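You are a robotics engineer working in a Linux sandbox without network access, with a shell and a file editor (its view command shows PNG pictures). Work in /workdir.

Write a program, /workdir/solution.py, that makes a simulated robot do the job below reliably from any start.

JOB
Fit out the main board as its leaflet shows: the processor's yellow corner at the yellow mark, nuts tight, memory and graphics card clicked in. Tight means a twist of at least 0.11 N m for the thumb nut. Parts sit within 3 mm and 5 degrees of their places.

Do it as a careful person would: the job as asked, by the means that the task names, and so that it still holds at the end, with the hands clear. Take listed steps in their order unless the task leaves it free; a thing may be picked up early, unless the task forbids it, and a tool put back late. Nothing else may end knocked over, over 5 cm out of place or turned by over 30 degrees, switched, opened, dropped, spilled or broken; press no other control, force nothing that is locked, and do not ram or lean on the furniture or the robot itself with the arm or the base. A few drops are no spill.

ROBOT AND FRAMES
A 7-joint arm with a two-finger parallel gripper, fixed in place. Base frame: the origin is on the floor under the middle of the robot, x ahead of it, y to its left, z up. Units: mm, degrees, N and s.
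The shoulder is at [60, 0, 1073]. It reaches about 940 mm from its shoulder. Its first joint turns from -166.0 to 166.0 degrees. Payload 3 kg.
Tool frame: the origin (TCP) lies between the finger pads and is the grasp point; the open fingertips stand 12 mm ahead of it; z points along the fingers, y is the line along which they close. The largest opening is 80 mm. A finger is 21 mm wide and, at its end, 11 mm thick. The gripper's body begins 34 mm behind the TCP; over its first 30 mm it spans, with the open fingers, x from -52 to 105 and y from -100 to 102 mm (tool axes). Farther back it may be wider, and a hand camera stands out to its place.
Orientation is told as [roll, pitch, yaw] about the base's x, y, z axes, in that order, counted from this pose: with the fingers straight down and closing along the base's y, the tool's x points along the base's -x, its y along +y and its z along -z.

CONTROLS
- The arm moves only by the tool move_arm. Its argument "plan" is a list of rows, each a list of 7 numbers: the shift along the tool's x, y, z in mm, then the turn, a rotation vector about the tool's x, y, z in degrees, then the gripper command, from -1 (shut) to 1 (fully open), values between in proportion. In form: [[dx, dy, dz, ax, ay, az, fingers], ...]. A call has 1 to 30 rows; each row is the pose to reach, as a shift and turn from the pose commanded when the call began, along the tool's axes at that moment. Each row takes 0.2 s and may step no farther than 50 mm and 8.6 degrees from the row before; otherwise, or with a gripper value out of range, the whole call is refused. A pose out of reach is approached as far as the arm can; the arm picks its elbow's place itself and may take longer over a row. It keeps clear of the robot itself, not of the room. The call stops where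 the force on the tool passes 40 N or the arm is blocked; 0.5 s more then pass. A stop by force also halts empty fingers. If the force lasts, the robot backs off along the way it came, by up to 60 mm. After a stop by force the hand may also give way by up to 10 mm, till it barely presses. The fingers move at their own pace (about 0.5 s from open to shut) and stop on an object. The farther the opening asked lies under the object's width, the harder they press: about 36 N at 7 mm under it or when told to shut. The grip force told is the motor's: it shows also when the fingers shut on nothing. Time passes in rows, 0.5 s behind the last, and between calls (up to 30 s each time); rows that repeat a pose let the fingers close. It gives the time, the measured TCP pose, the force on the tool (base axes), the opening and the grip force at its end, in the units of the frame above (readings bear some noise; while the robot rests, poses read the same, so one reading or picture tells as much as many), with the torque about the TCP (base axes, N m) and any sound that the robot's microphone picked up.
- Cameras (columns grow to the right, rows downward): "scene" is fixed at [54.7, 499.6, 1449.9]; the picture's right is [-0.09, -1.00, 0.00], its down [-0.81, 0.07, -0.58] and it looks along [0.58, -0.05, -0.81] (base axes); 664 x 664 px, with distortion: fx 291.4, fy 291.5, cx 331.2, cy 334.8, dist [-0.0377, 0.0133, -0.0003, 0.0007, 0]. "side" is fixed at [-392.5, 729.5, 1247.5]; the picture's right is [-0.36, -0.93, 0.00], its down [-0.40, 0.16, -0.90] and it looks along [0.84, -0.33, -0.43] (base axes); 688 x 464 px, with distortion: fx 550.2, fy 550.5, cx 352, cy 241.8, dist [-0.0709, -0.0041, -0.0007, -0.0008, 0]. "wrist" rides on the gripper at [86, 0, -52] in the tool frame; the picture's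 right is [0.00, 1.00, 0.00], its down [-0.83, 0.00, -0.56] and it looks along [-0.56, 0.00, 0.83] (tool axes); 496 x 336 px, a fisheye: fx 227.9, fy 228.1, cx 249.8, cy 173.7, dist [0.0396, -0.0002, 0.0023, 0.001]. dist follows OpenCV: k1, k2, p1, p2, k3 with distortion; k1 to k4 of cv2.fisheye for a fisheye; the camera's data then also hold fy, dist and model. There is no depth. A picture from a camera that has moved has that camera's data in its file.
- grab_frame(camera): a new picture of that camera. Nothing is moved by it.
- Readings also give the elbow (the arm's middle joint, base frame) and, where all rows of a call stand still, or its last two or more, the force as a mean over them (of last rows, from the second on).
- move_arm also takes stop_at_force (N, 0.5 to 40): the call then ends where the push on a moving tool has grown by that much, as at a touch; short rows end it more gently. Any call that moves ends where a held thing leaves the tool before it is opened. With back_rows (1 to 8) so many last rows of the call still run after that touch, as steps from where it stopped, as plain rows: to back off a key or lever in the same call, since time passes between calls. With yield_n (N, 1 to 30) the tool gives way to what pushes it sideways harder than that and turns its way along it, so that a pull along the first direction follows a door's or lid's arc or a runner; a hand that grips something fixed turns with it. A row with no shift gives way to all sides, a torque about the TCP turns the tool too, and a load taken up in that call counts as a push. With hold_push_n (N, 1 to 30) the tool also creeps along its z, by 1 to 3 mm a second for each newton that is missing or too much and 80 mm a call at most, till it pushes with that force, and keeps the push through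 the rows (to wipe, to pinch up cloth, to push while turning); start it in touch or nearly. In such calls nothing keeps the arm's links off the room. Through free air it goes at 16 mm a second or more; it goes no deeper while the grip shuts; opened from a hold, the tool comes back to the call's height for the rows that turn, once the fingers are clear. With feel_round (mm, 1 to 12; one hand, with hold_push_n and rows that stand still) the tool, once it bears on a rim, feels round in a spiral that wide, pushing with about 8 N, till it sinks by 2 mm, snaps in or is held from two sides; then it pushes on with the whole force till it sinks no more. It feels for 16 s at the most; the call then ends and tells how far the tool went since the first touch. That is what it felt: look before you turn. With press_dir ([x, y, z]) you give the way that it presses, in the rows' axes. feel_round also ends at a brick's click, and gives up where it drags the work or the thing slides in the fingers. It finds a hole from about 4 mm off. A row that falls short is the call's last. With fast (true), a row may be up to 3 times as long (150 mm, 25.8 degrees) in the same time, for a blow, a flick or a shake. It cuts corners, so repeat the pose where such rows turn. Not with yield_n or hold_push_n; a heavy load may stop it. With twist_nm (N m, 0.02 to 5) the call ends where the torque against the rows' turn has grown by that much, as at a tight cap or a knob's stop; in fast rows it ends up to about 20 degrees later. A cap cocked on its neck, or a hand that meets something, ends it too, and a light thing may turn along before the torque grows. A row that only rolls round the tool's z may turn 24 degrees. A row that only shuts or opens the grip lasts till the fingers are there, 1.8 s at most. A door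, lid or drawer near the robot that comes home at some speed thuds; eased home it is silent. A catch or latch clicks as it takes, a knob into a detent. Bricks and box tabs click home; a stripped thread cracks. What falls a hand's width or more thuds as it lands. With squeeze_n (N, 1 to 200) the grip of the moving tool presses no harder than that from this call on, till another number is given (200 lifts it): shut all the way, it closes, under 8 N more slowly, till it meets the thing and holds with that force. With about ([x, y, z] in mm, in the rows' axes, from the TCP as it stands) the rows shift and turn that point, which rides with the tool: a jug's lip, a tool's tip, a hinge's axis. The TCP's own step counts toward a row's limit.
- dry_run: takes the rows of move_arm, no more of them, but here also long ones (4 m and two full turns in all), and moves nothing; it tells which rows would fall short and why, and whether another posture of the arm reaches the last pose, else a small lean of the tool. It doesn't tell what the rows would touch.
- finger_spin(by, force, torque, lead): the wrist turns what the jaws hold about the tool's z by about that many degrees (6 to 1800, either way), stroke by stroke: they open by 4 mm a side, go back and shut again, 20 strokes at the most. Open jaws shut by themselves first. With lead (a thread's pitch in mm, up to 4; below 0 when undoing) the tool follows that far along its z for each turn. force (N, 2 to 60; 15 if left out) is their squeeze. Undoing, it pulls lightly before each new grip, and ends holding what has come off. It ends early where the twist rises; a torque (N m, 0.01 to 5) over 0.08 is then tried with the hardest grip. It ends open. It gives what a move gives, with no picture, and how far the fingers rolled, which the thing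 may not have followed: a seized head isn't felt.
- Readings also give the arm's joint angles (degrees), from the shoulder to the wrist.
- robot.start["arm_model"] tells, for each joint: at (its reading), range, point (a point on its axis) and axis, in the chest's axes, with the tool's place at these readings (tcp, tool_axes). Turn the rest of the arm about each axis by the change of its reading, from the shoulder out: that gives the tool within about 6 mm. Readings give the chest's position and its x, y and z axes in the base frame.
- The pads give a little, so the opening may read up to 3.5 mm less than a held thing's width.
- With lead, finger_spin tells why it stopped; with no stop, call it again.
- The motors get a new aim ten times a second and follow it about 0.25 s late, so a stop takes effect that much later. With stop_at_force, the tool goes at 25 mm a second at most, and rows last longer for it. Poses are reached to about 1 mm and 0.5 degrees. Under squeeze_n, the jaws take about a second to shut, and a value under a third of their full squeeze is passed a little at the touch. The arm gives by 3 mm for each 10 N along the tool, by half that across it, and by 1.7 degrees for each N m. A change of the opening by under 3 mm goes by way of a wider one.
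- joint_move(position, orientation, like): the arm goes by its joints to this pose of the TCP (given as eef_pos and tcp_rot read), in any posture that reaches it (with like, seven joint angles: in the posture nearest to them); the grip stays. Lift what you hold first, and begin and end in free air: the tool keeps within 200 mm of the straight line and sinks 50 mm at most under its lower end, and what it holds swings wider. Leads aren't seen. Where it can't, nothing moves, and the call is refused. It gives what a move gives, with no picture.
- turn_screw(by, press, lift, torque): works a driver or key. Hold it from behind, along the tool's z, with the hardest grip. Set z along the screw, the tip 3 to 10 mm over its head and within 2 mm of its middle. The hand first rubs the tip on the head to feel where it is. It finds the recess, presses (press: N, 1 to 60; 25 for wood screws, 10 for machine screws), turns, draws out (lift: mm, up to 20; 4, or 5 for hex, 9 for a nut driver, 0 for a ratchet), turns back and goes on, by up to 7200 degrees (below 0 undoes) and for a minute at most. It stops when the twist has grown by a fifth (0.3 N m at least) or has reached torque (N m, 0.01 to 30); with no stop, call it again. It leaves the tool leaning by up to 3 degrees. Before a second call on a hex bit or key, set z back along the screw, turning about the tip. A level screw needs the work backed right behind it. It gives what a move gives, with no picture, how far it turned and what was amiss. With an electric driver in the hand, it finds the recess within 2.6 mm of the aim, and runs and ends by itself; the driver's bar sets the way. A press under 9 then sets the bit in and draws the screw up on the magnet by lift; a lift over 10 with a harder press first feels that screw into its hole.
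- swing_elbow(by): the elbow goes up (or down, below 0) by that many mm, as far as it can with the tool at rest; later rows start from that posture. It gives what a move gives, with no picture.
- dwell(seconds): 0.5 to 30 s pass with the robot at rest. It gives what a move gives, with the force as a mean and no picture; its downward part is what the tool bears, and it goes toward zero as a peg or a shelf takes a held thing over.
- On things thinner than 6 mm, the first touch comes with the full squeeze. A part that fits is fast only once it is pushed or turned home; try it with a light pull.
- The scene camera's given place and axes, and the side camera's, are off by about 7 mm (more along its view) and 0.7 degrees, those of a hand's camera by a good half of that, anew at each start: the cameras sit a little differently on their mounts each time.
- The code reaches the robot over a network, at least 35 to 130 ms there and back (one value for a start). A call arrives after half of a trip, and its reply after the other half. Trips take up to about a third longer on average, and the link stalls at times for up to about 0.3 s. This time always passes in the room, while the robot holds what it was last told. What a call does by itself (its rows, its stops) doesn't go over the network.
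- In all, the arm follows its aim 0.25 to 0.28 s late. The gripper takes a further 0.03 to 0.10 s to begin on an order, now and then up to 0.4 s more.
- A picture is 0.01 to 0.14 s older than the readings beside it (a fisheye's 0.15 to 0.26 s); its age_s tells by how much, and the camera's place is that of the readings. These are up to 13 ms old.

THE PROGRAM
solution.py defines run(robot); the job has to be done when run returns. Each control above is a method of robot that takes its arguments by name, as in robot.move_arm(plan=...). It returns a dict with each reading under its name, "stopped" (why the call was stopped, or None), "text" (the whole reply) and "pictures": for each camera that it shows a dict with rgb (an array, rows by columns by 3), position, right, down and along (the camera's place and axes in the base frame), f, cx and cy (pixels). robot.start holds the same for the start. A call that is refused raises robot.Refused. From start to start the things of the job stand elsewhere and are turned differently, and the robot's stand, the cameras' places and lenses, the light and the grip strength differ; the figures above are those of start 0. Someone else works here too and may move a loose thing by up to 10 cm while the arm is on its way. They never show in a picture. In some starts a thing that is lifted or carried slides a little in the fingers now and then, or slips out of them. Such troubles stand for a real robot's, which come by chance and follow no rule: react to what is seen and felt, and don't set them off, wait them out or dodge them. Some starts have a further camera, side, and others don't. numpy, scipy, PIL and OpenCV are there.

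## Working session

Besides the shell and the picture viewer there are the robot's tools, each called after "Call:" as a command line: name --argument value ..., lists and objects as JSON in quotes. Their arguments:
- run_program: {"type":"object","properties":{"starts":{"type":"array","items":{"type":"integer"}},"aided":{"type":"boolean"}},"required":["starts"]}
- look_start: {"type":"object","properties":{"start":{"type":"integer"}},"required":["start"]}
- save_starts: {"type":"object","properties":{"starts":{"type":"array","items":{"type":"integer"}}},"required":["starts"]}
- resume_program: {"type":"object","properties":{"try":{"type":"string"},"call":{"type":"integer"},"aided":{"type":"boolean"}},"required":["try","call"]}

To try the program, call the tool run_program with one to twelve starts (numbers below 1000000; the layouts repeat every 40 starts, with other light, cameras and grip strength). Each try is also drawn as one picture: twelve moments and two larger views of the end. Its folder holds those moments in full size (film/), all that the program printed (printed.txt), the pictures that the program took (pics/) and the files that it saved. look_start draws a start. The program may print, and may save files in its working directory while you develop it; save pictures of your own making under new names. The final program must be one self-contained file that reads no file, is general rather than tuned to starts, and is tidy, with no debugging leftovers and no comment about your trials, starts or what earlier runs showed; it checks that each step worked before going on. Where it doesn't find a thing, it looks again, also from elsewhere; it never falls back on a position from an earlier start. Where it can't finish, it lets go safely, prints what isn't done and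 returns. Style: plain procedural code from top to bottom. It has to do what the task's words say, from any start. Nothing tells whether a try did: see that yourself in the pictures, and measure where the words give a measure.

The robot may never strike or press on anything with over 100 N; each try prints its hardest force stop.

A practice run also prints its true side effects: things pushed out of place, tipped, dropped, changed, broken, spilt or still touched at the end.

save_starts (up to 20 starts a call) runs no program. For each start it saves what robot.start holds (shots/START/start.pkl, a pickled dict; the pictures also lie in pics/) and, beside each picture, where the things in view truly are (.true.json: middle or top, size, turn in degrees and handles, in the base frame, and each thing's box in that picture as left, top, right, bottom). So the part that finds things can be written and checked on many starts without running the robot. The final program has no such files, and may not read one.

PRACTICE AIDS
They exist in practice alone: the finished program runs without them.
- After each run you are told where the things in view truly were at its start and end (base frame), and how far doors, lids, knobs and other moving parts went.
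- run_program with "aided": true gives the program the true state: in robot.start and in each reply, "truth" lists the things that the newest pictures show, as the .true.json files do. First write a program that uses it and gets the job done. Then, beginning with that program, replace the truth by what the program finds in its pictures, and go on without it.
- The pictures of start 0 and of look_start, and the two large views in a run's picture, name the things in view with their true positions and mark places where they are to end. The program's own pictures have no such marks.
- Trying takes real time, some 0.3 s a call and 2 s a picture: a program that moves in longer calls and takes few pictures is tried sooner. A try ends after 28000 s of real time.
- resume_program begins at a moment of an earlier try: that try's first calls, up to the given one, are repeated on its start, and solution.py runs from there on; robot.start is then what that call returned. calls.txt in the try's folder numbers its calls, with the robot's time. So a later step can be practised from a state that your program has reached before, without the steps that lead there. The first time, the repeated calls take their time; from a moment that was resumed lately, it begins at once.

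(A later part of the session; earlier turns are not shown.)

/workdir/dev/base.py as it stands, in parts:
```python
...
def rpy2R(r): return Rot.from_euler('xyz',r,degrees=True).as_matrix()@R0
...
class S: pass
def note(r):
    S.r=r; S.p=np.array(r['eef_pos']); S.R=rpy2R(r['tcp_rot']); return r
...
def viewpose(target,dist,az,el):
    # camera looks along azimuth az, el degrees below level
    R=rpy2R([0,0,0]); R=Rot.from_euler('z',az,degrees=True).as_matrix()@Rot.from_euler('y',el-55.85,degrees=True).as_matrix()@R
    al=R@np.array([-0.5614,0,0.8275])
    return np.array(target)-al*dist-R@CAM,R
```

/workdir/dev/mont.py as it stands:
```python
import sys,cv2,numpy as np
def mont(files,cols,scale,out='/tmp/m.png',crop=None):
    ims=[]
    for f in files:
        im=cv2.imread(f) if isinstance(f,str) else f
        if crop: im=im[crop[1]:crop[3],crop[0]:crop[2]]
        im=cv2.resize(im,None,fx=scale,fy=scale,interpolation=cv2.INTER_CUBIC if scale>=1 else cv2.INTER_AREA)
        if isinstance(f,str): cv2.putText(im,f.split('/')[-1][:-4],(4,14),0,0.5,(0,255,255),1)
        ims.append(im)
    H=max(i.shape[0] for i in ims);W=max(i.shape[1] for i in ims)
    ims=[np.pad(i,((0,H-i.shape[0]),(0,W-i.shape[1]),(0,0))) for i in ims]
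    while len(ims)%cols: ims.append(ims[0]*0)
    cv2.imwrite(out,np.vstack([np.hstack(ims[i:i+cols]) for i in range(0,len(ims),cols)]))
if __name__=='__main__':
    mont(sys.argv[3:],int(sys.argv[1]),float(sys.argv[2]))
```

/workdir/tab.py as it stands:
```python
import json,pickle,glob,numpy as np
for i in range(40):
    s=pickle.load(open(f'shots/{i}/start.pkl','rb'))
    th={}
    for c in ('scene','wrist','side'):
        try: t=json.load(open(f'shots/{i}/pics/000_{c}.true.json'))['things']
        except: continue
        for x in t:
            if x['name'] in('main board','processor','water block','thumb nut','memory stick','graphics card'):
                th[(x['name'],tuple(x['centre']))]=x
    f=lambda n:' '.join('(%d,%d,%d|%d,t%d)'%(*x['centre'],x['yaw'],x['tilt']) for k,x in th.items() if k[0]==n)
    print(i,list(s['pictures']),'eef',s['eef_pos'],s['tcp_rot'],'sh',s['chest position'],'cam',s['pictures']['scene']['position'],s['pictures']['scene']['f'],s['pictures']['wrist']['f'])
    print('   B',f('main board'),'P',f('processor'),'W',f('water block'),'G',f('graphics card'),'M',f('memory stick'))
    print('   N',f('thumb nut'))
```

View /tmp/m2.png

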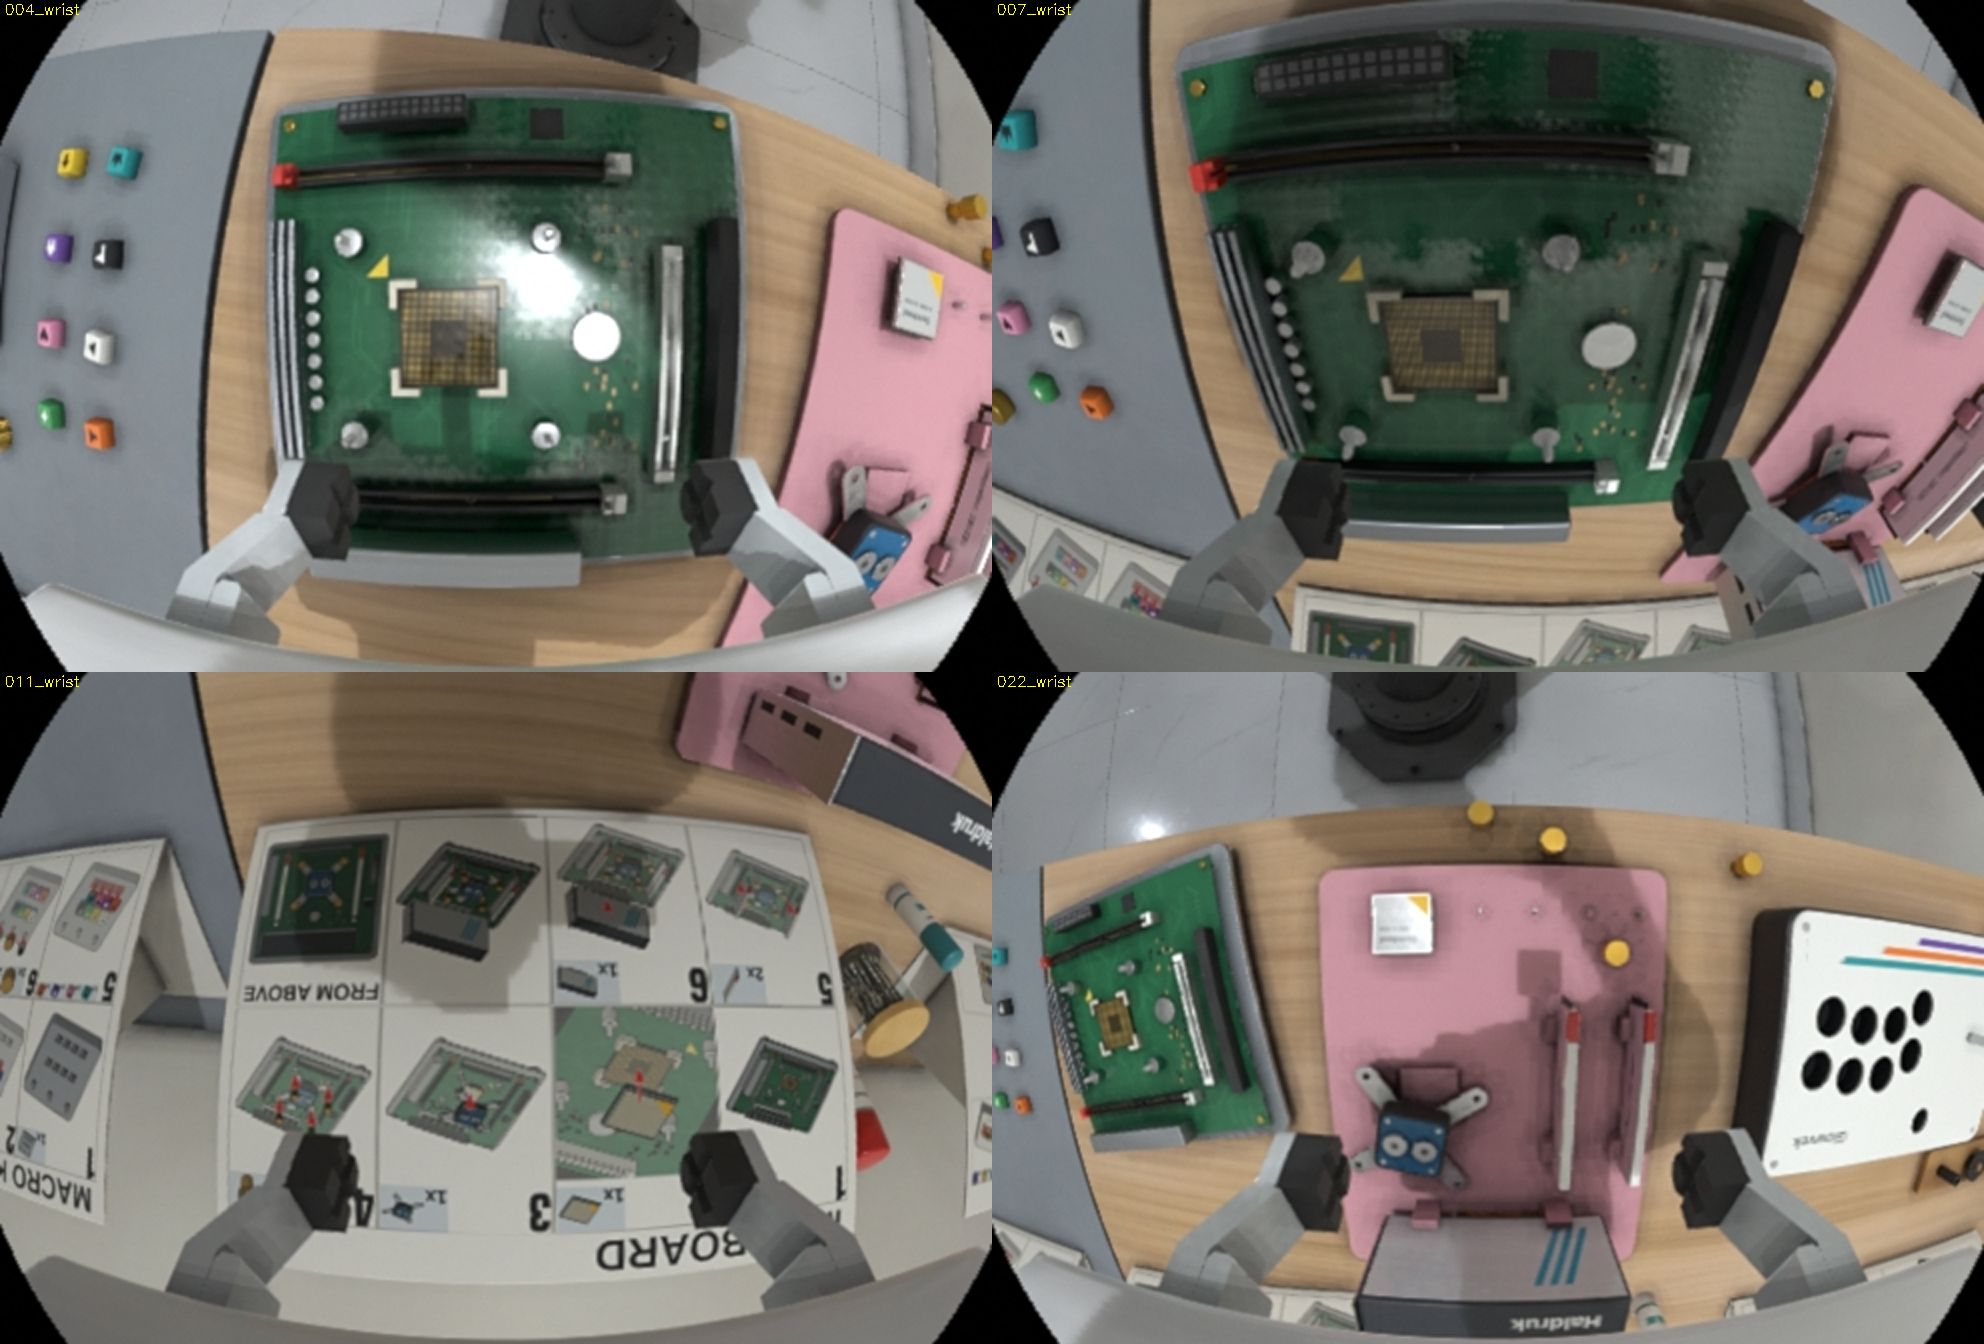

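View /tmp/m.png

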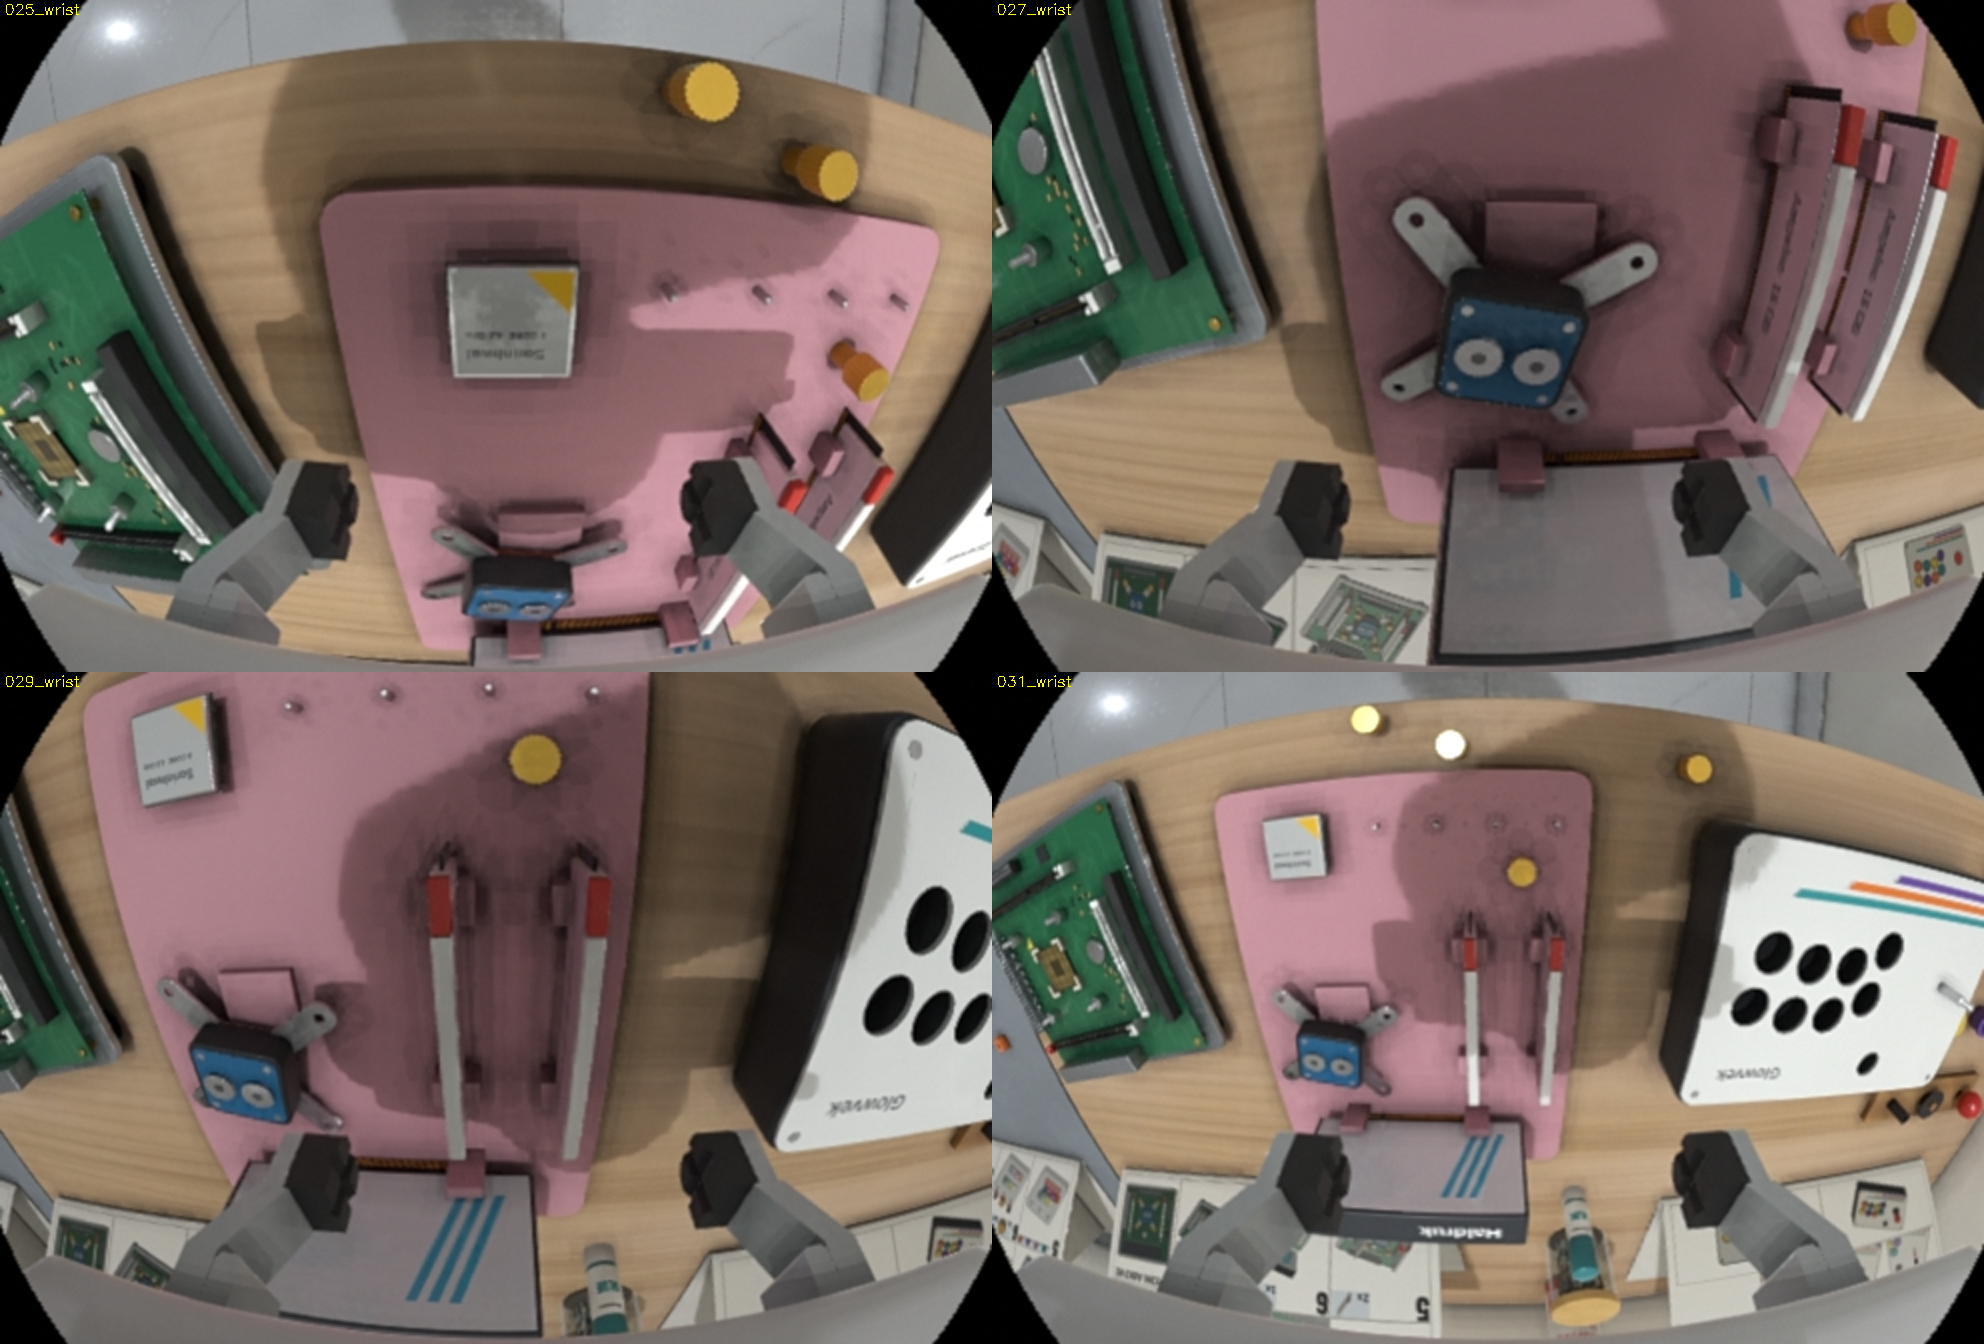

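```bash
cd /workdir/runs/003_start0/pics; python3 - <<'E'
import cv2,numpy as np
ims=[cv2.imread(f'0{i}_wrist.png').astype(np.float32) for i in (11,)]
im=ims[0][60:300,105:435][::-1,::-1]
im=np.clip((im/255)**0.7*255*1.1,0,255).astype(np.uint8)
cv2.imwrite('/tmp/a.png',cv2.resize(im,None,fx=5.5,fy=5.5,interpolation=cv2.INTER_LANCZOS4))
E
```

```text
(no output)
```

View /tmp/a.png

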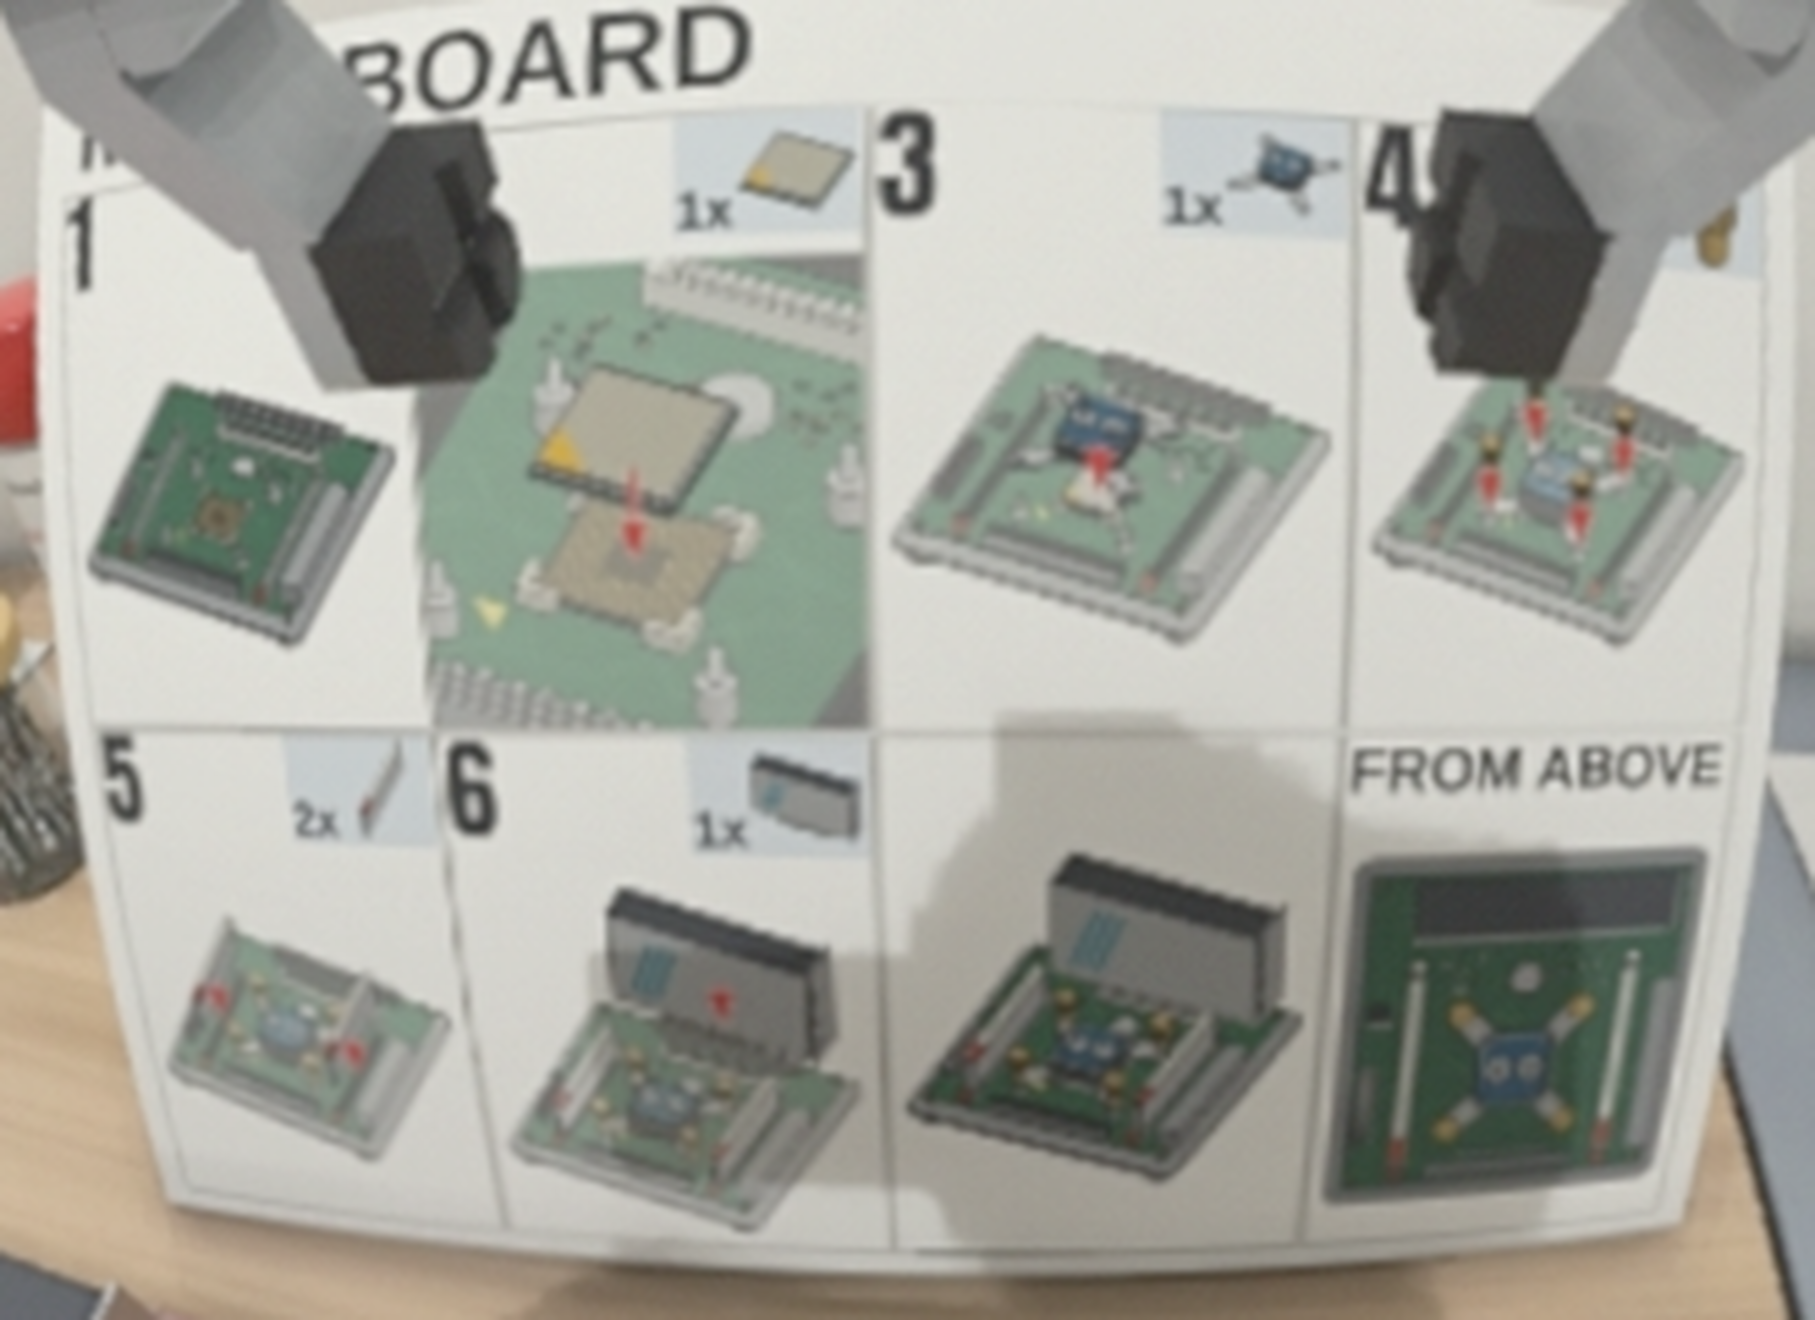

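Call:
look_start --start 38

```text
time: 0.0
eef_pos: [363.1, 425.9, 1014.4]
tcp_rot: [0.0, 0.0, 0.0]
contact_force: [0.4, 0.6, -0.2]
moment: [0.01, 0.0, 0.02]
width: 80.1
gripper_force: 0.1
joint angles: [54.4, -0.5, 0.1, 127.9, 0.0, 52.5, 54.6]
elbow: [106.5, 65.5, 1387.3]
chest position: [-0.1, 0.1, 1073.1]
chest axes: [[1.0, 0.0, 0.0], [0.0, 1.0, 0.0], [0.0, 0.0, 1.0]]
pictures: runs/004_start38/pics/000_scene.png, runs/004_start38/pics/000_wrist.png, runs/004_start38/pics/000_side.png
```

```bash
cd /workdir; cat > dev/startcrop.py <<'E'
import sys,json,cv2,numpy as np
sys.path.insert(0,'/workdir/dev')
from mont import mont
out=[]
for i in sys.argv[1:]:
  for c in ('scene','side'):
    t=json.load(open(f'/workdir/shots/{i}/pics/000_{c}.true.json'))['things']
    b=np.array([x['box'] for x in t if x['name'] in('main board','processor','water block','thumb nut','memory stick','graphics card')])
    im=cv2.imread(f'/workdir/shots/{i}/pics/000_{c}.png')
    if not len(b): continue
    x0,y0=np.maximum(b[:,:2].min(0)-15,0);x1,y1=b[:,2:].max(0)+15
    im=im[y0:y1,x0:x1]; s=min(900/im.shape[1],700/im.shape[0])
    out.append(cv2.resize(im,None,fx=s,fy=s,interpolation=cv2.INTER_CUBIC))
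mont(out,2,1)
E
python3 dev/startcrop.py 38 1
```

```text
(no output)
```

View /tmp/m.png

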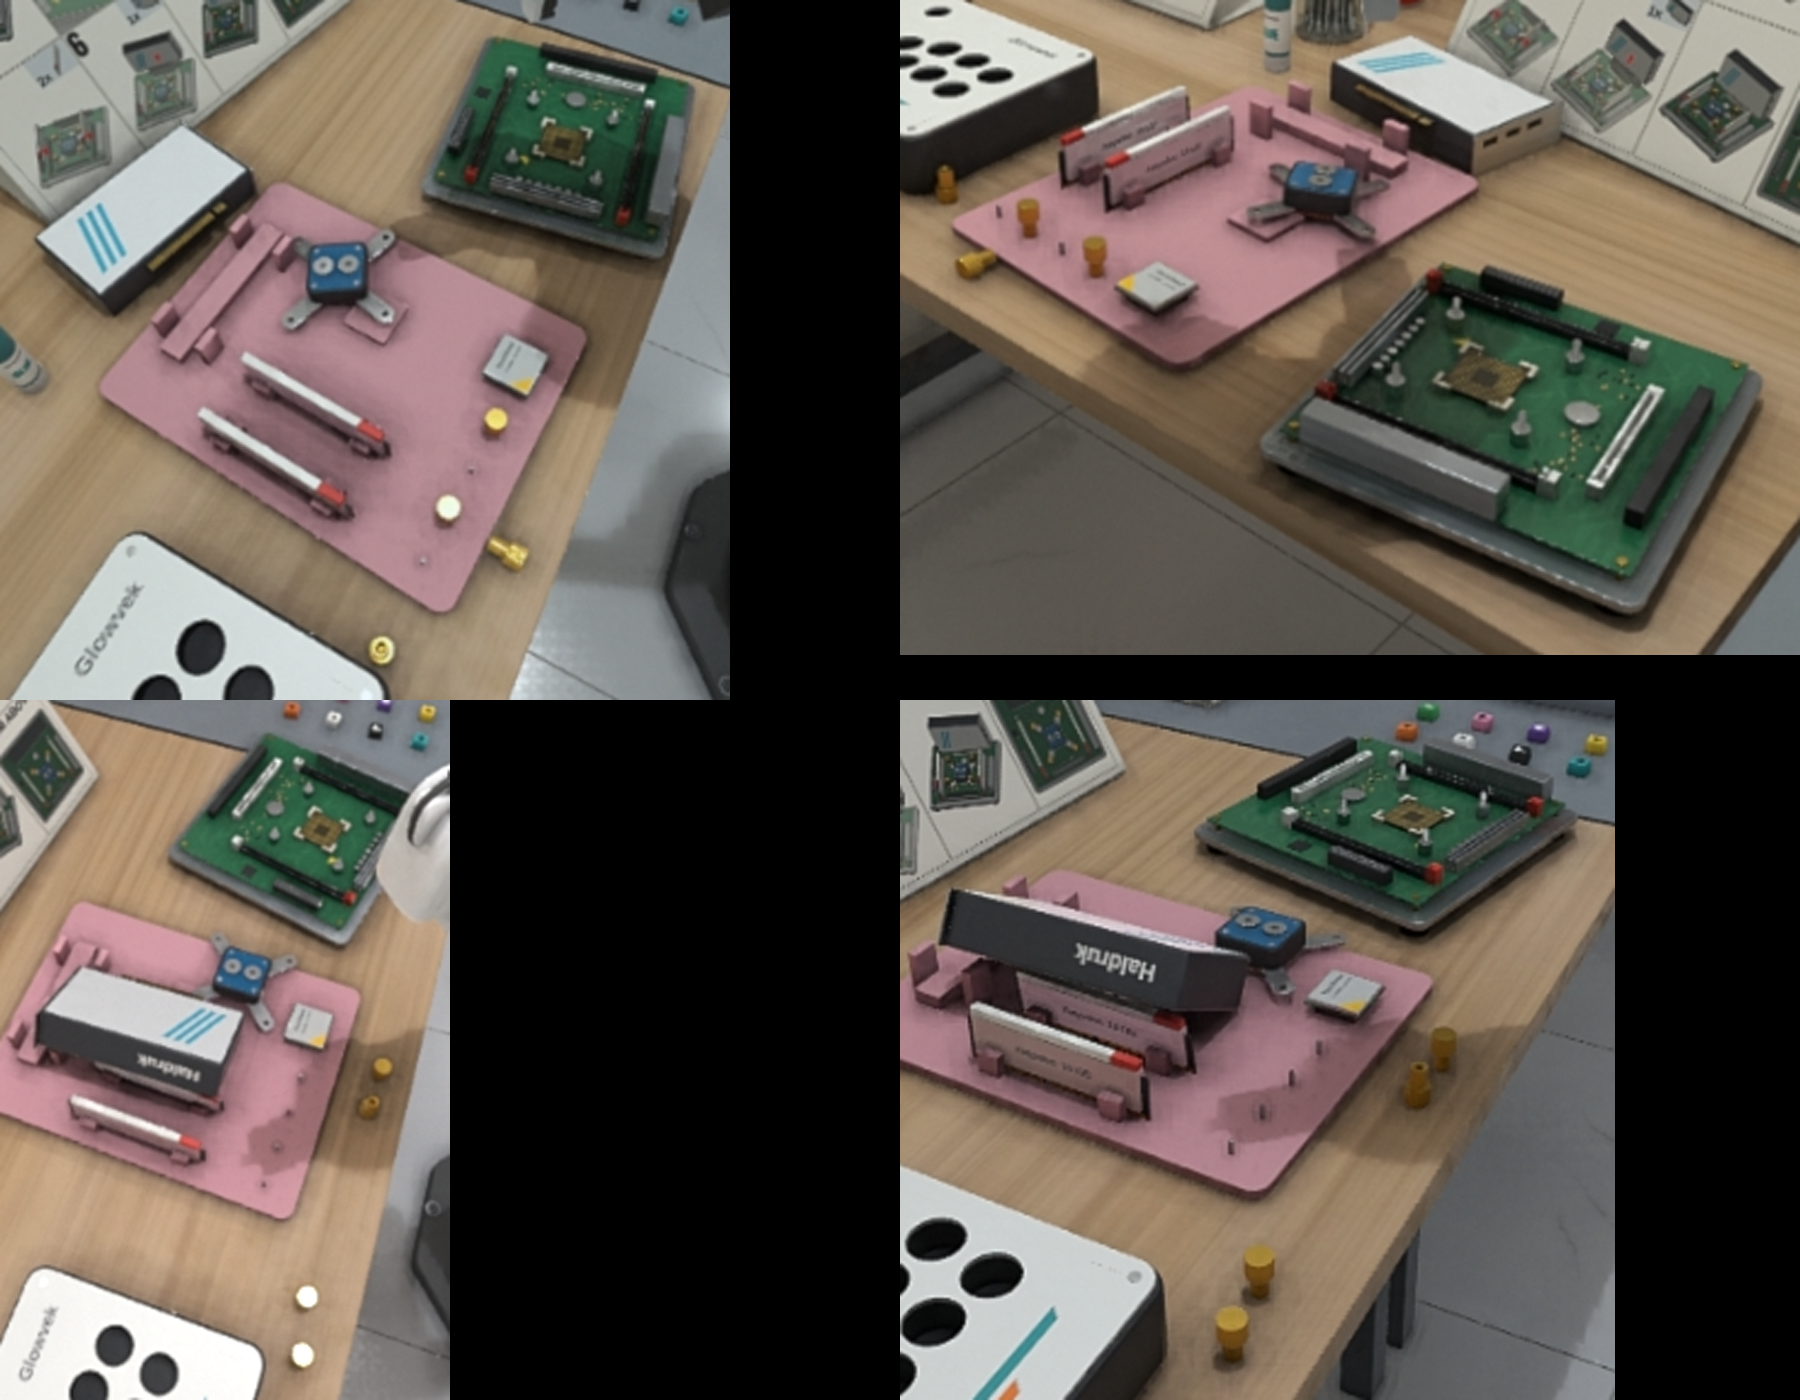

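```bash
cd /workdir
cat dev/base.py > solution.py; cat >> solution.py <<'E'
def run(robot):
    note(robot.start)
    C={'p':S.p.copy(),'R':S.R.copy()}
    def mv(p,R,hold=0,g=1.):
        d=C['R'].T@(p-C['p']); w=Rot.from_matrix(C['R'].T@R).as_rotvec(degrees=True)
        n=max(1,int(np.ceil(max(np.linalg.norm(d)/45,np.linalg.norm(w)/8))))
        rows=[[*(d*k/n),*(w*k/n),g] for k in range(1,n+1)]; rows+=[rows[-1]]*hold
        r=note(robot.move_arm(plan=[[float(x) for x in q] for q in rows]))
        C['p']=np.array(p,float);C['R']=R
        print('t',r['time'],'cmd',p.round(2),'err',(S.p-p).round(2),Rot.from_matrix(S.R@R.T).as_rotvec(degrees=True).round(2),r['stopped'],r['contact_force'])
    R=rpy2R([0,0,55]); P=np.array([532.,367,860])
    mv(P,R); mv(P,R); mv(P,R,5); mv(P,R,10)
    for k in range(1,8): mv(P+[0.3*k,0,0],R)
    for k in range(1,8): mv(P+[2.1-0.3*k,0,0],R)
    for k in range(1,5): mv(P+[0,0.3*k,0],R)
    for k in range(1,5): mv(P+[0,1.2,-0.3*k],R)
    for k in range(1,5): mv(P+[0,1.2,-1.2],rpy2R([0,0,55+0.2*k]))
    for k in range(1,5): mv(P+[0,1.2,-1.2],rpy2R([0.2*k,0,55.8]))
    mv(P+[0,0,60],R); mv(P+[0,0,0],R,2); mv(P+[-100,0,60],R); mv(P+[0,0,0],R,2);mv(P+[0,100,60],R); mv(P+[0,0,0],R,2)
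    print(robot.dry_run(plan=[[-400,0,0,0,0,0,1]]))
    print(robot.dry_run(plan=[[0,0,0,0,0,150,1]]))
    print(robot.dry_run(plan=[[0,0,0,0,0,100,1]]))
    print(S.r)
E
```

```text
(no output)
```

Call:
run_program --starts '[0]'

```text
start 0: the program ran to its end; ended at 40 s after 43 calls; force stops 0; side effects: none; picture: runs/005_start0/film.png
truly, at the start (base frame, mm): main board middle [537.0, 375.0, 765.0], turned 55.0 degrees; processor middle [334.0, 490.0, 760.0], turned -45.0 degrees; water block middle [438.0, 598.0, 766.0], turned 124.0 degrees; thumb nut middle [249.0, 601.0, 762.0], turned -124.0 degrees; thumb nut middle [129.0, 627.0, 753.0], turned -144.0 degrees; thumb nut middle [226.0, 521.0, 753.0], turned -116.0 degrees; thumb nut middle [247.0, 476.0, 753.0], turned -78.0 degrees; memory stick middle [304.0, 684.0, 769.0], turned -45.0 degrees; memory stick middle [339.0, 648.0, 769.0], turned -45.0 degrees; graphics card middle [459.0, 701.0, 805.0], turned -45.0 degrees; keycap middle [662.0, 163.0, 746.0], turned -50.0 degrees; keycap middle [701.0, 202.0, 746.0], turned -39.0 degrees; keycap middle [699.0, 126.0, 746.0], turned -42.0 degrees; keycap middle [740.0, 240.0, 746.0], turned -50.0 degrees; keycap middle [738.0, 165.0, 746.0], turned -45.0 degrees
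truly, at the end (base frame, mm): main board middle [537.0, 375.0, 765.0], turned 55.0 degrees; processor middle [334.0, 490.0, 760.0], turned -45.0 degrees; water block middle [438.0, 598.0, 766.0], turned 124.0 degrees; thumb nut middle [249.0, 601.0, 762.0], turned -124.0 degrees; thumb nut middle [129.0, 627.0, 753.0], turned -144.0 degrees; thumb nut middle [226.0, 521.0, 753.0], turned -116.0 degrees; thumb nut middle [247.0, 476.0, 753.0], turned -78.0 degrees; memory stick middle [304.0, 684.0, 769.0], turned -45.0 degrees; memory stick middle [339.0, 648.0, 769.0], turned -45.0 degrees; graphics card middle [459.0, 701.0, 805.0], turned -45.0 degrees; keycap middle [701.0, 202.0, 746.0], turned -39.0 degrees; keycap middle [662.0, 163.0, 746.0], turned -50.0 degrees; keycap middle [740.0, 240.0, 746.0], turned -50.0 degrees; keycap middle [779.0, 279.0, 746.0], turned -39.0 degrees; keycap middle [738.0, 165.0, 746.0], turned -45.0 degrees; keycap middle [699.0, 126.0, 746.0], turned -42.0 degrees
md [532.  368.2 858.8] err [ 0.  -1.3  0.5] [ 0.   0.  -0.3] None [-0.2, -0.2, -0.1]
t 29.0 cmd [532.  368.2 858.8] err [ 0.  -0.2  0.5] [-0.11 -0.17 -0.3 ] None [-0.2, 0.2, -1.2]
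t 29.8 cmd [532.  368.2 858.8] err [ 0.  -0.2  0.5] [-0.23 -0.33 -0.3 ] None [0.5, 0.5, -0.4]
t 30.6 cmd [532.  368.2 858.8] err [ 0.  -0.2  0.5] [-0.22  0.03  0.3 ] None [-0.6, -0.2, -0.2]
t 31.3 cmd [532.  368.2 858.8] err [ 0.1 -0.2  0.5] [-0.33 -0.14  0.2 ] None [-0.7, -0.1, -0.4]
t 32.3 cmd [532. 367. 920.] err [ 0.4 -1.3 -0.4] [ 0.12  0.16 -0.2 ] None [-0.2, -0.1, 0.7]
t 33.7 cmd [532. 367. 860.] err [-0.5  0.9  0.9] [ 0.03  0.22 -0.1 ] None [-0.5, 1.0, -0.1]
t 34.9 cmd [432. 367. 920.] err [-0.5 -0.7  0.2] [ 0.14  0.02 -0.2 ] None [0.1, 0.1, 0.5]
t 36.5 cmd [532. 367. 860.] err [-2.2  0.   0.8] [ 0.06  0.08 -0.  ] None [0.6, 1.2, 0.4]
t 37.7 cmd [532. 467. 920.] err [-1.  -1.   0.8] [-0.08  0.06 -0.1 ] None [0.1, 0.6, -1.3]
t 39.3 cmd [532. 367. 860.] err [ 0.2 -0.9 -1. ] [0.14 0.02 0.  ] None [0.1, -0.2, -0.5]
{'stopped': None, 'text': 'would fall short: row 1 (row 1: the arm is stretched; short by 183.0 mm and 0.0 degrees; no clear posture reaches the last pose from here)', 'would fall short': 'row 1 (row 1: the arm is stretched; short by 183.0 mm and 0.0 degrees; no clear posture reaches the last pose from here)', 'pictures': {}}
{'stopped': None, 'text': 'every row is in reach', 'every row is in reach': '', 'pictures': {}}
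{'stopped': None, 'text': 'every row is in reach', 'every row is in reach': '', 'pictures': {}}
{'stopped': None, 'text': "time: 39.3\neef_pos: [532.2, 366.1, 859.0]\ntcp_rot: [0.1, -0.1, 55.0]\ncontact_force: [0.1, -0.2, -0.5]\nmean force: [0.26, -0.39, -0.55]\nmoment: [0.0, 0.0, 0.01]\nwidth: 79.9\ngripper_force: 0.1\njoint angles: [31.7, 25.9, 6.2, 117.0, -4.3, 37.2, -14.3]\nelbow: [235.1, 120.2, 1323.5]\njoints allow a turn about the tool's z of: [170.0, -230.0]\nchest position: [0.2, 0.1, 1072.9]\nchest axes: [[1.0, 0.0, 0.0], [0.0, 1.0, 0.0], [0.0, 0.0, 1.0]]", 'time': 39.3, 'eef_pos': [532.2, 366.1, 859.0], 'tcp_rot': [0.1, -0.1, 55.0], 'contact_force': [0.1, -0.2, -0.5], 'mean force': [0.26, -0.39, -0.55], 'moment': [0.0, 0.0, 0.01], 'width': 79.9, 'gripper_force': 0.1, 'joint angles': [31.7, 25.9, 6.2, 117.0, -4.3, 37.2, -14.3], 'elbow': [235.1, 120.2, 1323.5], "joints allow a turn about the tool's z of": [170.0, -230.0], 'chest position': [0.2, 0.1, 1072.9], 'chest axes': [[1.0, 0.0, 0.0], [0.0, 1.0, 0.0], [0.0, 0.0, 1.0]], 'pictures': {}}
```

```bash
cd /workdir; grep "^t " runs/005_start0/printed.txt | cut -c1-95
```

```text
t 2.2 cmd [532. 367. 860.] err [-0.3 -2.1 -2.8] [0. 0. 0.] None [0.0, 0.7, -0.2]
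t 3.0 cmd [532. 367. 860.] err [-0.3 -1.9 -2.7] [0. 0. 0.] None [0.3, -0.5, 0.5]
t 4.8 cmd [532. 367. 860.] err [-0.2 -1.9 -2.7] [0. 0. 0.] None [0.6, -0.4, 0.5]
t 7.6 cmd [532. 367. 860.] err [-0.2 -1.9 -2.7] [0. 0. 0.] None [0.0, -0.5, 0.2]
t 8.4 cmd [532.3 367.  860. ] err [-0.5 -0.8 -1.9] [0. 0. 0.] None [-0.2, 0.1, -0.2]
t 9.2 cmd [532.6 367.  860. ] err [-0.7 -0.8 -1.8] [0. 0. 0.] None [0.4, -0.8, 0.6]
t 10.0 cmd [532.9 367.  860. ] err [ 0.1  0.  -0.5] [0. 0. 0.] None [-0.2, -0.3, 1.0]
t 10.8 cmd [533.2 367.  860. ] err [-0.2  0.  -0.4] [0. 0. 0.] None [0.3, 0.7, -0.1]
t 11.5 cmd [533.5 367.  860. ] err [-0.5  0.  -0.5] [0. 0. 0.] None [-0.8, -0.4, -1.0]
t 12.3 cmd [533.8 367.  860. ] err [ 0.1 -0.1 -0.3] [0. 0. 0.] None [0.0, 0.2, -0.3]
t 13.1 cmd [534.1 367.  860. ] err [-0.2  0.8 -0.7] [0. 0. 0.] None [0.6, 0.4, -0.6]
t 13.9 cmd [533.8 367.  860. ] err [ 0.  -0.1  0.5] [0. 0. 0.] None [0.1, -0.3, 0.1]
t 14.7 cmd [533.5 367.  860. ] err [ 0.3 -0.1  0.4] [0. 0. 0.] None [0.3, 1.1, -0.5]
t 15.5 cmd [533.2 367.  860. ] err [-0.2  0.2  0.5] [0. 0. 0.] None [-0.1, 0.1, 0.1]
t 16.3 cmd [532.9 367.  860. ] err [0.1 0.1 0.5] [0. 0. 0.] None [0.0, 0.2, -0.2]
t 17.1 cmd [532.6 367.  860. ] err [-0.7  0.1  0.4] [0. 0. 0.] None [-0.2, -0.3, -0.7]
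t 17.9 cmd [532.3 367.  860. ] err [-0.4  0.1  0.4] [0. 0. 0.] None [0.3, -0.2, 0.2]
t 18.7 cmd [532. 367. 860.] err [-0.1  0.1  0.4] [0. 0. 0.] None [-0.4, 0.1, -0.3]
t 19.5 cmd [532.  367.3 860. ] err [-0.1 -0.2  0.4] [0. 0. 0.] None [0.2, -0.5, -0.3]
t 20.2 cmd [532.  367.6 860. ] err [-0.1 -0.5  0.4] [0. 0. 0.] None [-0.4, -0.3, 0.1]
t 21.0 cmd [532.  367.9 860. ] err [-0.1  0.2  0.2] [0. 0. 0.] None [-0.7, -0.8, 1.2]
t 21.8 cmd [532.  368.2 860. ] err [ 0.  -0.1  0.3] [0. 0. 0.] None [0.2, 0.0, -0.2]
t 22.6 cmd [532.  368.2 859.7] err [ 0.  -0.1  0.6] [0. 0. 0.] None [-0.4, -0.1, -0.1]
t 23.4 cmd [532.  368.2 859.4] err [ 0.  -0.2  0. ] [0. 0. 0.] None [0.3, -1.2, -0.1]
t 24.2 cmd [532.  368.2 859.1] err [ 0.1 -1.3  0.3] [0. 0. 0.] None [0.1, -0.3, -0.5]
t 25.0 cmd [532.  368.2 858.8] err [ 0.  -1.3  0.5] [0. 0. 0.] None [0.4, 0.6, -1.2]
t 25.8 cmd [532.  368.2 858.8] err [ 0.  -1.3  0.5] [ 0.   0.  -0.2] None [0.8, -0.2, 0.2]
t 26.6 cmd [532.  368.2 858.8] err [ 0.  -1.3  0.5] [0.  0.  0.2] None [-0.1, 0.4, -0.1]
t 27.4 cmd [532.  368.2 858.8] err [ 0.  -1.3  0.5] [ 0.   0.  -0.1] None [0.4, 0.4, -0.2]
t 28.2 cmd [532.  368.2 858.8] err [ 0.  -1.3  0.5] [ 0.   0.  -0.3] None [-0.2, -0.2, -0.1]
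t 29.0 cmd [532.  368.2 858.8] err [ 0.  -0.2  0.5] [-0.11 -0.17 -0.3 ] None [-0.2, 0.2, -1.2]
t 29.8 cmd [532.  368.2 858.8] err [ 0.  -0.2  0.5] [-0.23 -0.33 -0.3 ] None [0.5, 0.5, -0.4]
t 30.6 cmd [532.  368.2 858.8] err [ 0.  -0.2  0.5] [-0.22  0.03  0.3 ] None [-0.6, -0.2, -0.2]
t 31.3 cmd [532.  368.2 858.8] err [ 0.1 -0.2  0.5] [-0.33 -0.14  0.2 ] None [-0.7, -0.1, -0.4]
t 32.3 cmd [532. 367. 920.] err [ 0.4 -1.3 -0.4] [ 0.12  0.16 -0.2 ] None [-0.2, -0.1, 0.7]
t 33.7 cmd [532. 367. 860.] err [-0.5  0.9  0.9] [ 0.03  0.22 -0.1 ] None [-0.5, 1.0, -0.1]
t 34.9 cmd [432. 367. 920.] err [-0.5 -0.7  0.2] [ 0.14  0.02 -0.2 ] None [0.1, 0.1, 0.5]
t 36.5 cmd [532. 367. 860.] err [-2.2  0.   0.8] [ 0.06  0.08 -0.  ] None [0.6, 1.2, 0.4]
t 37.7 cmd [532. 467. 920.] err [-1.  -1.   0.8] [-0.08  0.06 -0.1 ] None [0.1, 0.6, -1.3]
t 39.3 cmd [532. 367. 860.] err [ 0.2 -0.9 -1. ] [0.14 0.02 0.  ] None [0.1, -0.2, -0.5]
```

```bash
cd /workdir; cat >> dev/base.py <<'E'
class C: pass
def init(robot):
    note(robot.start); C.p=S.p.copy(); C.R=S.R.copy(); C.g=1.0; C.robot=robot; C.shots=[]
def yawof(R):
    return np.degrees(np.arctan2(-R[0,1],R[1,1]))
def mv(p,R=None,hold=0,g=None,step=45,**kw):
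    R=C.R if R is None else R; p=np.array(p,float)
    if g is not None: C.g=g
    while True:
        d=C.R.T@(p-C.p); w=Rot.from_matrix(C.R.T@R).as_rotvec(degrees=True)
        n=max(1,int(np.ceil(max(np.linalg.norm(d)/step,np.linalg.norm(w)/8))))
        m=min(n,30-hold)
        rows=[[*(d*k/n),*(w*k/n),C.g] for k in range(1,m+1)]; rows+=[rows[-1]]*hold
        r=note(C.robot.move_arm(plan=[[float(x) for x in q] for q in rows],**kw))
        C.p=C.p+C.R@d*m/n;C.R=C.R@Rot.from_rotvec(w*m/n,degrees=True).as_matrix()
        if r['stopped'] or np.linalg.norm(S.p-C.p)>6:
            print('STOP',r['stopped'],r['text'][:300].replace('\n','; '),'wanted',C.p.round(1)); C.p=S.p.copy(); C.R=S.R.copy(); return r
        if m==n: return r
def shot(tag=''):
    r=C.robot.grab_frame(camera='wrist'); pic=r['pictures']['wrist']
    C.shots.append(dict(tag=tag,pic=pic,p=S.p.copy(),R=S.R.copy(),q=S.r['joint angles'],w=S.r['width']))
    return pic
def dump(): pickle.dump(C.shots,open('shots.pkl','wb'))
def brief(t=''):
    r=S.r; print(t,'t',r['time'],r['eef_pos'],r['tcp_rot'],'F',r['contact_force'],r.get('mean force',''),'M',r['moment'],'w',r['width'],r['gripper_force'],'|',r['stopped'],{k:v for k,v in r.items() if k not in('stopped','text','time','eef_pos','tcp_rot','contact_force','mean force','moment','width','gripper_force','joint angles','elbow','chest position','chest axes','pictures','truth',"joints allow a turn about the tool's z of",'arm_model')})
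E
cat dev/base.py > solution.py; cat >> solution.py <<'E'
def run(robot):
    init(robot)
    B=np.array([457,367,760.]); yb=-127
    def onb(x,y): return B+Rot.from_euler('z',yb,degrees=True).apply([x,y,0])
    for az in (-37,8,53,98,143,188):
        for t,d,el in [(B,230,85),(onb(0,-15),150,58),(B+Rot.from_euler('z',az,degrees=True).apply([-60,55,0]),150,68),(B+Rot.from_euler('z',az,degrees=True).apply([-60,-55,0]),150,68),(B+Rot.from_euler('z',az,degrees=True).apply([-40,0,0]),200,42)]:
            p,R=viewpose(t,d,az,el)
            p[2]=max(p[2],815)
            mv(p,R,hold=2); shot(f'{az}_{d}_{el}')
        mv([*B[:2],900],rpy2R([0,0,az]))
    print(C.shots[0]['pic'].keys())
    dump()
E
```

```text
(no output)
```

Call:
run_program --starts '[38]'

```text
start 38: the program ran to its end; ended at 66 s after 66 calls; force stops 0; side effects: none; picture: runs/006_start38/film.png
truly, at the start (base frame, mm): main board middle [457.0, 367.0, 765.0], turned -127.0 degrees; processor middle [248.0, 506.0, 760.0], turned -48.0 degrees; water block middle [369.0, 617.0, 764.0], turned -107.0 degrees; thumb nut middle [93.0, 661.0, 753.0], turned 164.0 degrees; thumb nut middle [159.0, 593.0, 762.0], turned -48.0 degrees; thumb nut middle [124.0, 562.0, 748.0], turned -47.0 degrees; thumb nut middle [207.0, 539.0, 762.0], turned -48.0 degrees; memory stick middle [228.0, 701.0, 769.0], turned -48.0 degrees; memory stick middle [261.0, 664.0, 769.0], turned -48.0 degrees; graphics card middle [483.0, 762.0, 758.0], turned -56.0 degrees; parts holder middle [297.0, 631.0, 759.0], turned -48.0 degrees; keycap middle [591.0, 163.0, 746.0], turned -50.0 degrees; keycap middle [630.0, 202.0, 746.0], turned -39.0 degrees; keycap middle [669.0, 240.0, 746.0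], turned -50.0 degrees
truly, at the end (base frame, mm): main board middle [457.0, 367.0, 765.0], turned -127.0 degrees; processor middle [248.0, 506.0, 760.0], turned -48.0 degrees; water block middle [369.0, 617.0, 764.0], turned -107.0 degrees; thumb nut middle [93.0, 661.0, 753.0], turned 164.0 degrees; thumb nut middle [159.0, 593.0, 762.0], turned -48.0 degrees; thumb nut middle [124.0, 562.0, 748.0], turned -47.0 degrees; thumb nut middle [207.0, 539.0, 762.0], turned -48.0 degrees; memory stick middle [228.0, 701.0, 769.0], turned -48.0 degrees; memory stick middle [261.0, 664.0, 769.0], turned -48.0 degrees; graphics card middle [483.0, 762.0, 758.0], turned -56.0 degrees; keycap middle [630.0, 202.0, 746.0], turned -39.0 degrees; keycap middle [591.0, 163.0, 746.0], turned -50.0 degrees; keycap middle [669.0, 240.0, 746.0], turned -50.0 degrees; keycap middle [708.0, 279.0, 746.0], turned -39.0 degrees; keycap middle [667.0, 165.0, 746.0], turned -45.0 degrees; keycap middle [628.0, 126.0, 746.0], turned -42.0 degrees
dict_keys(['position', 'right', 'down', 'along', 'f', 'cx', 'cy', 'fy', 'dist', 'model', 'age_s', 'rgb'])
```

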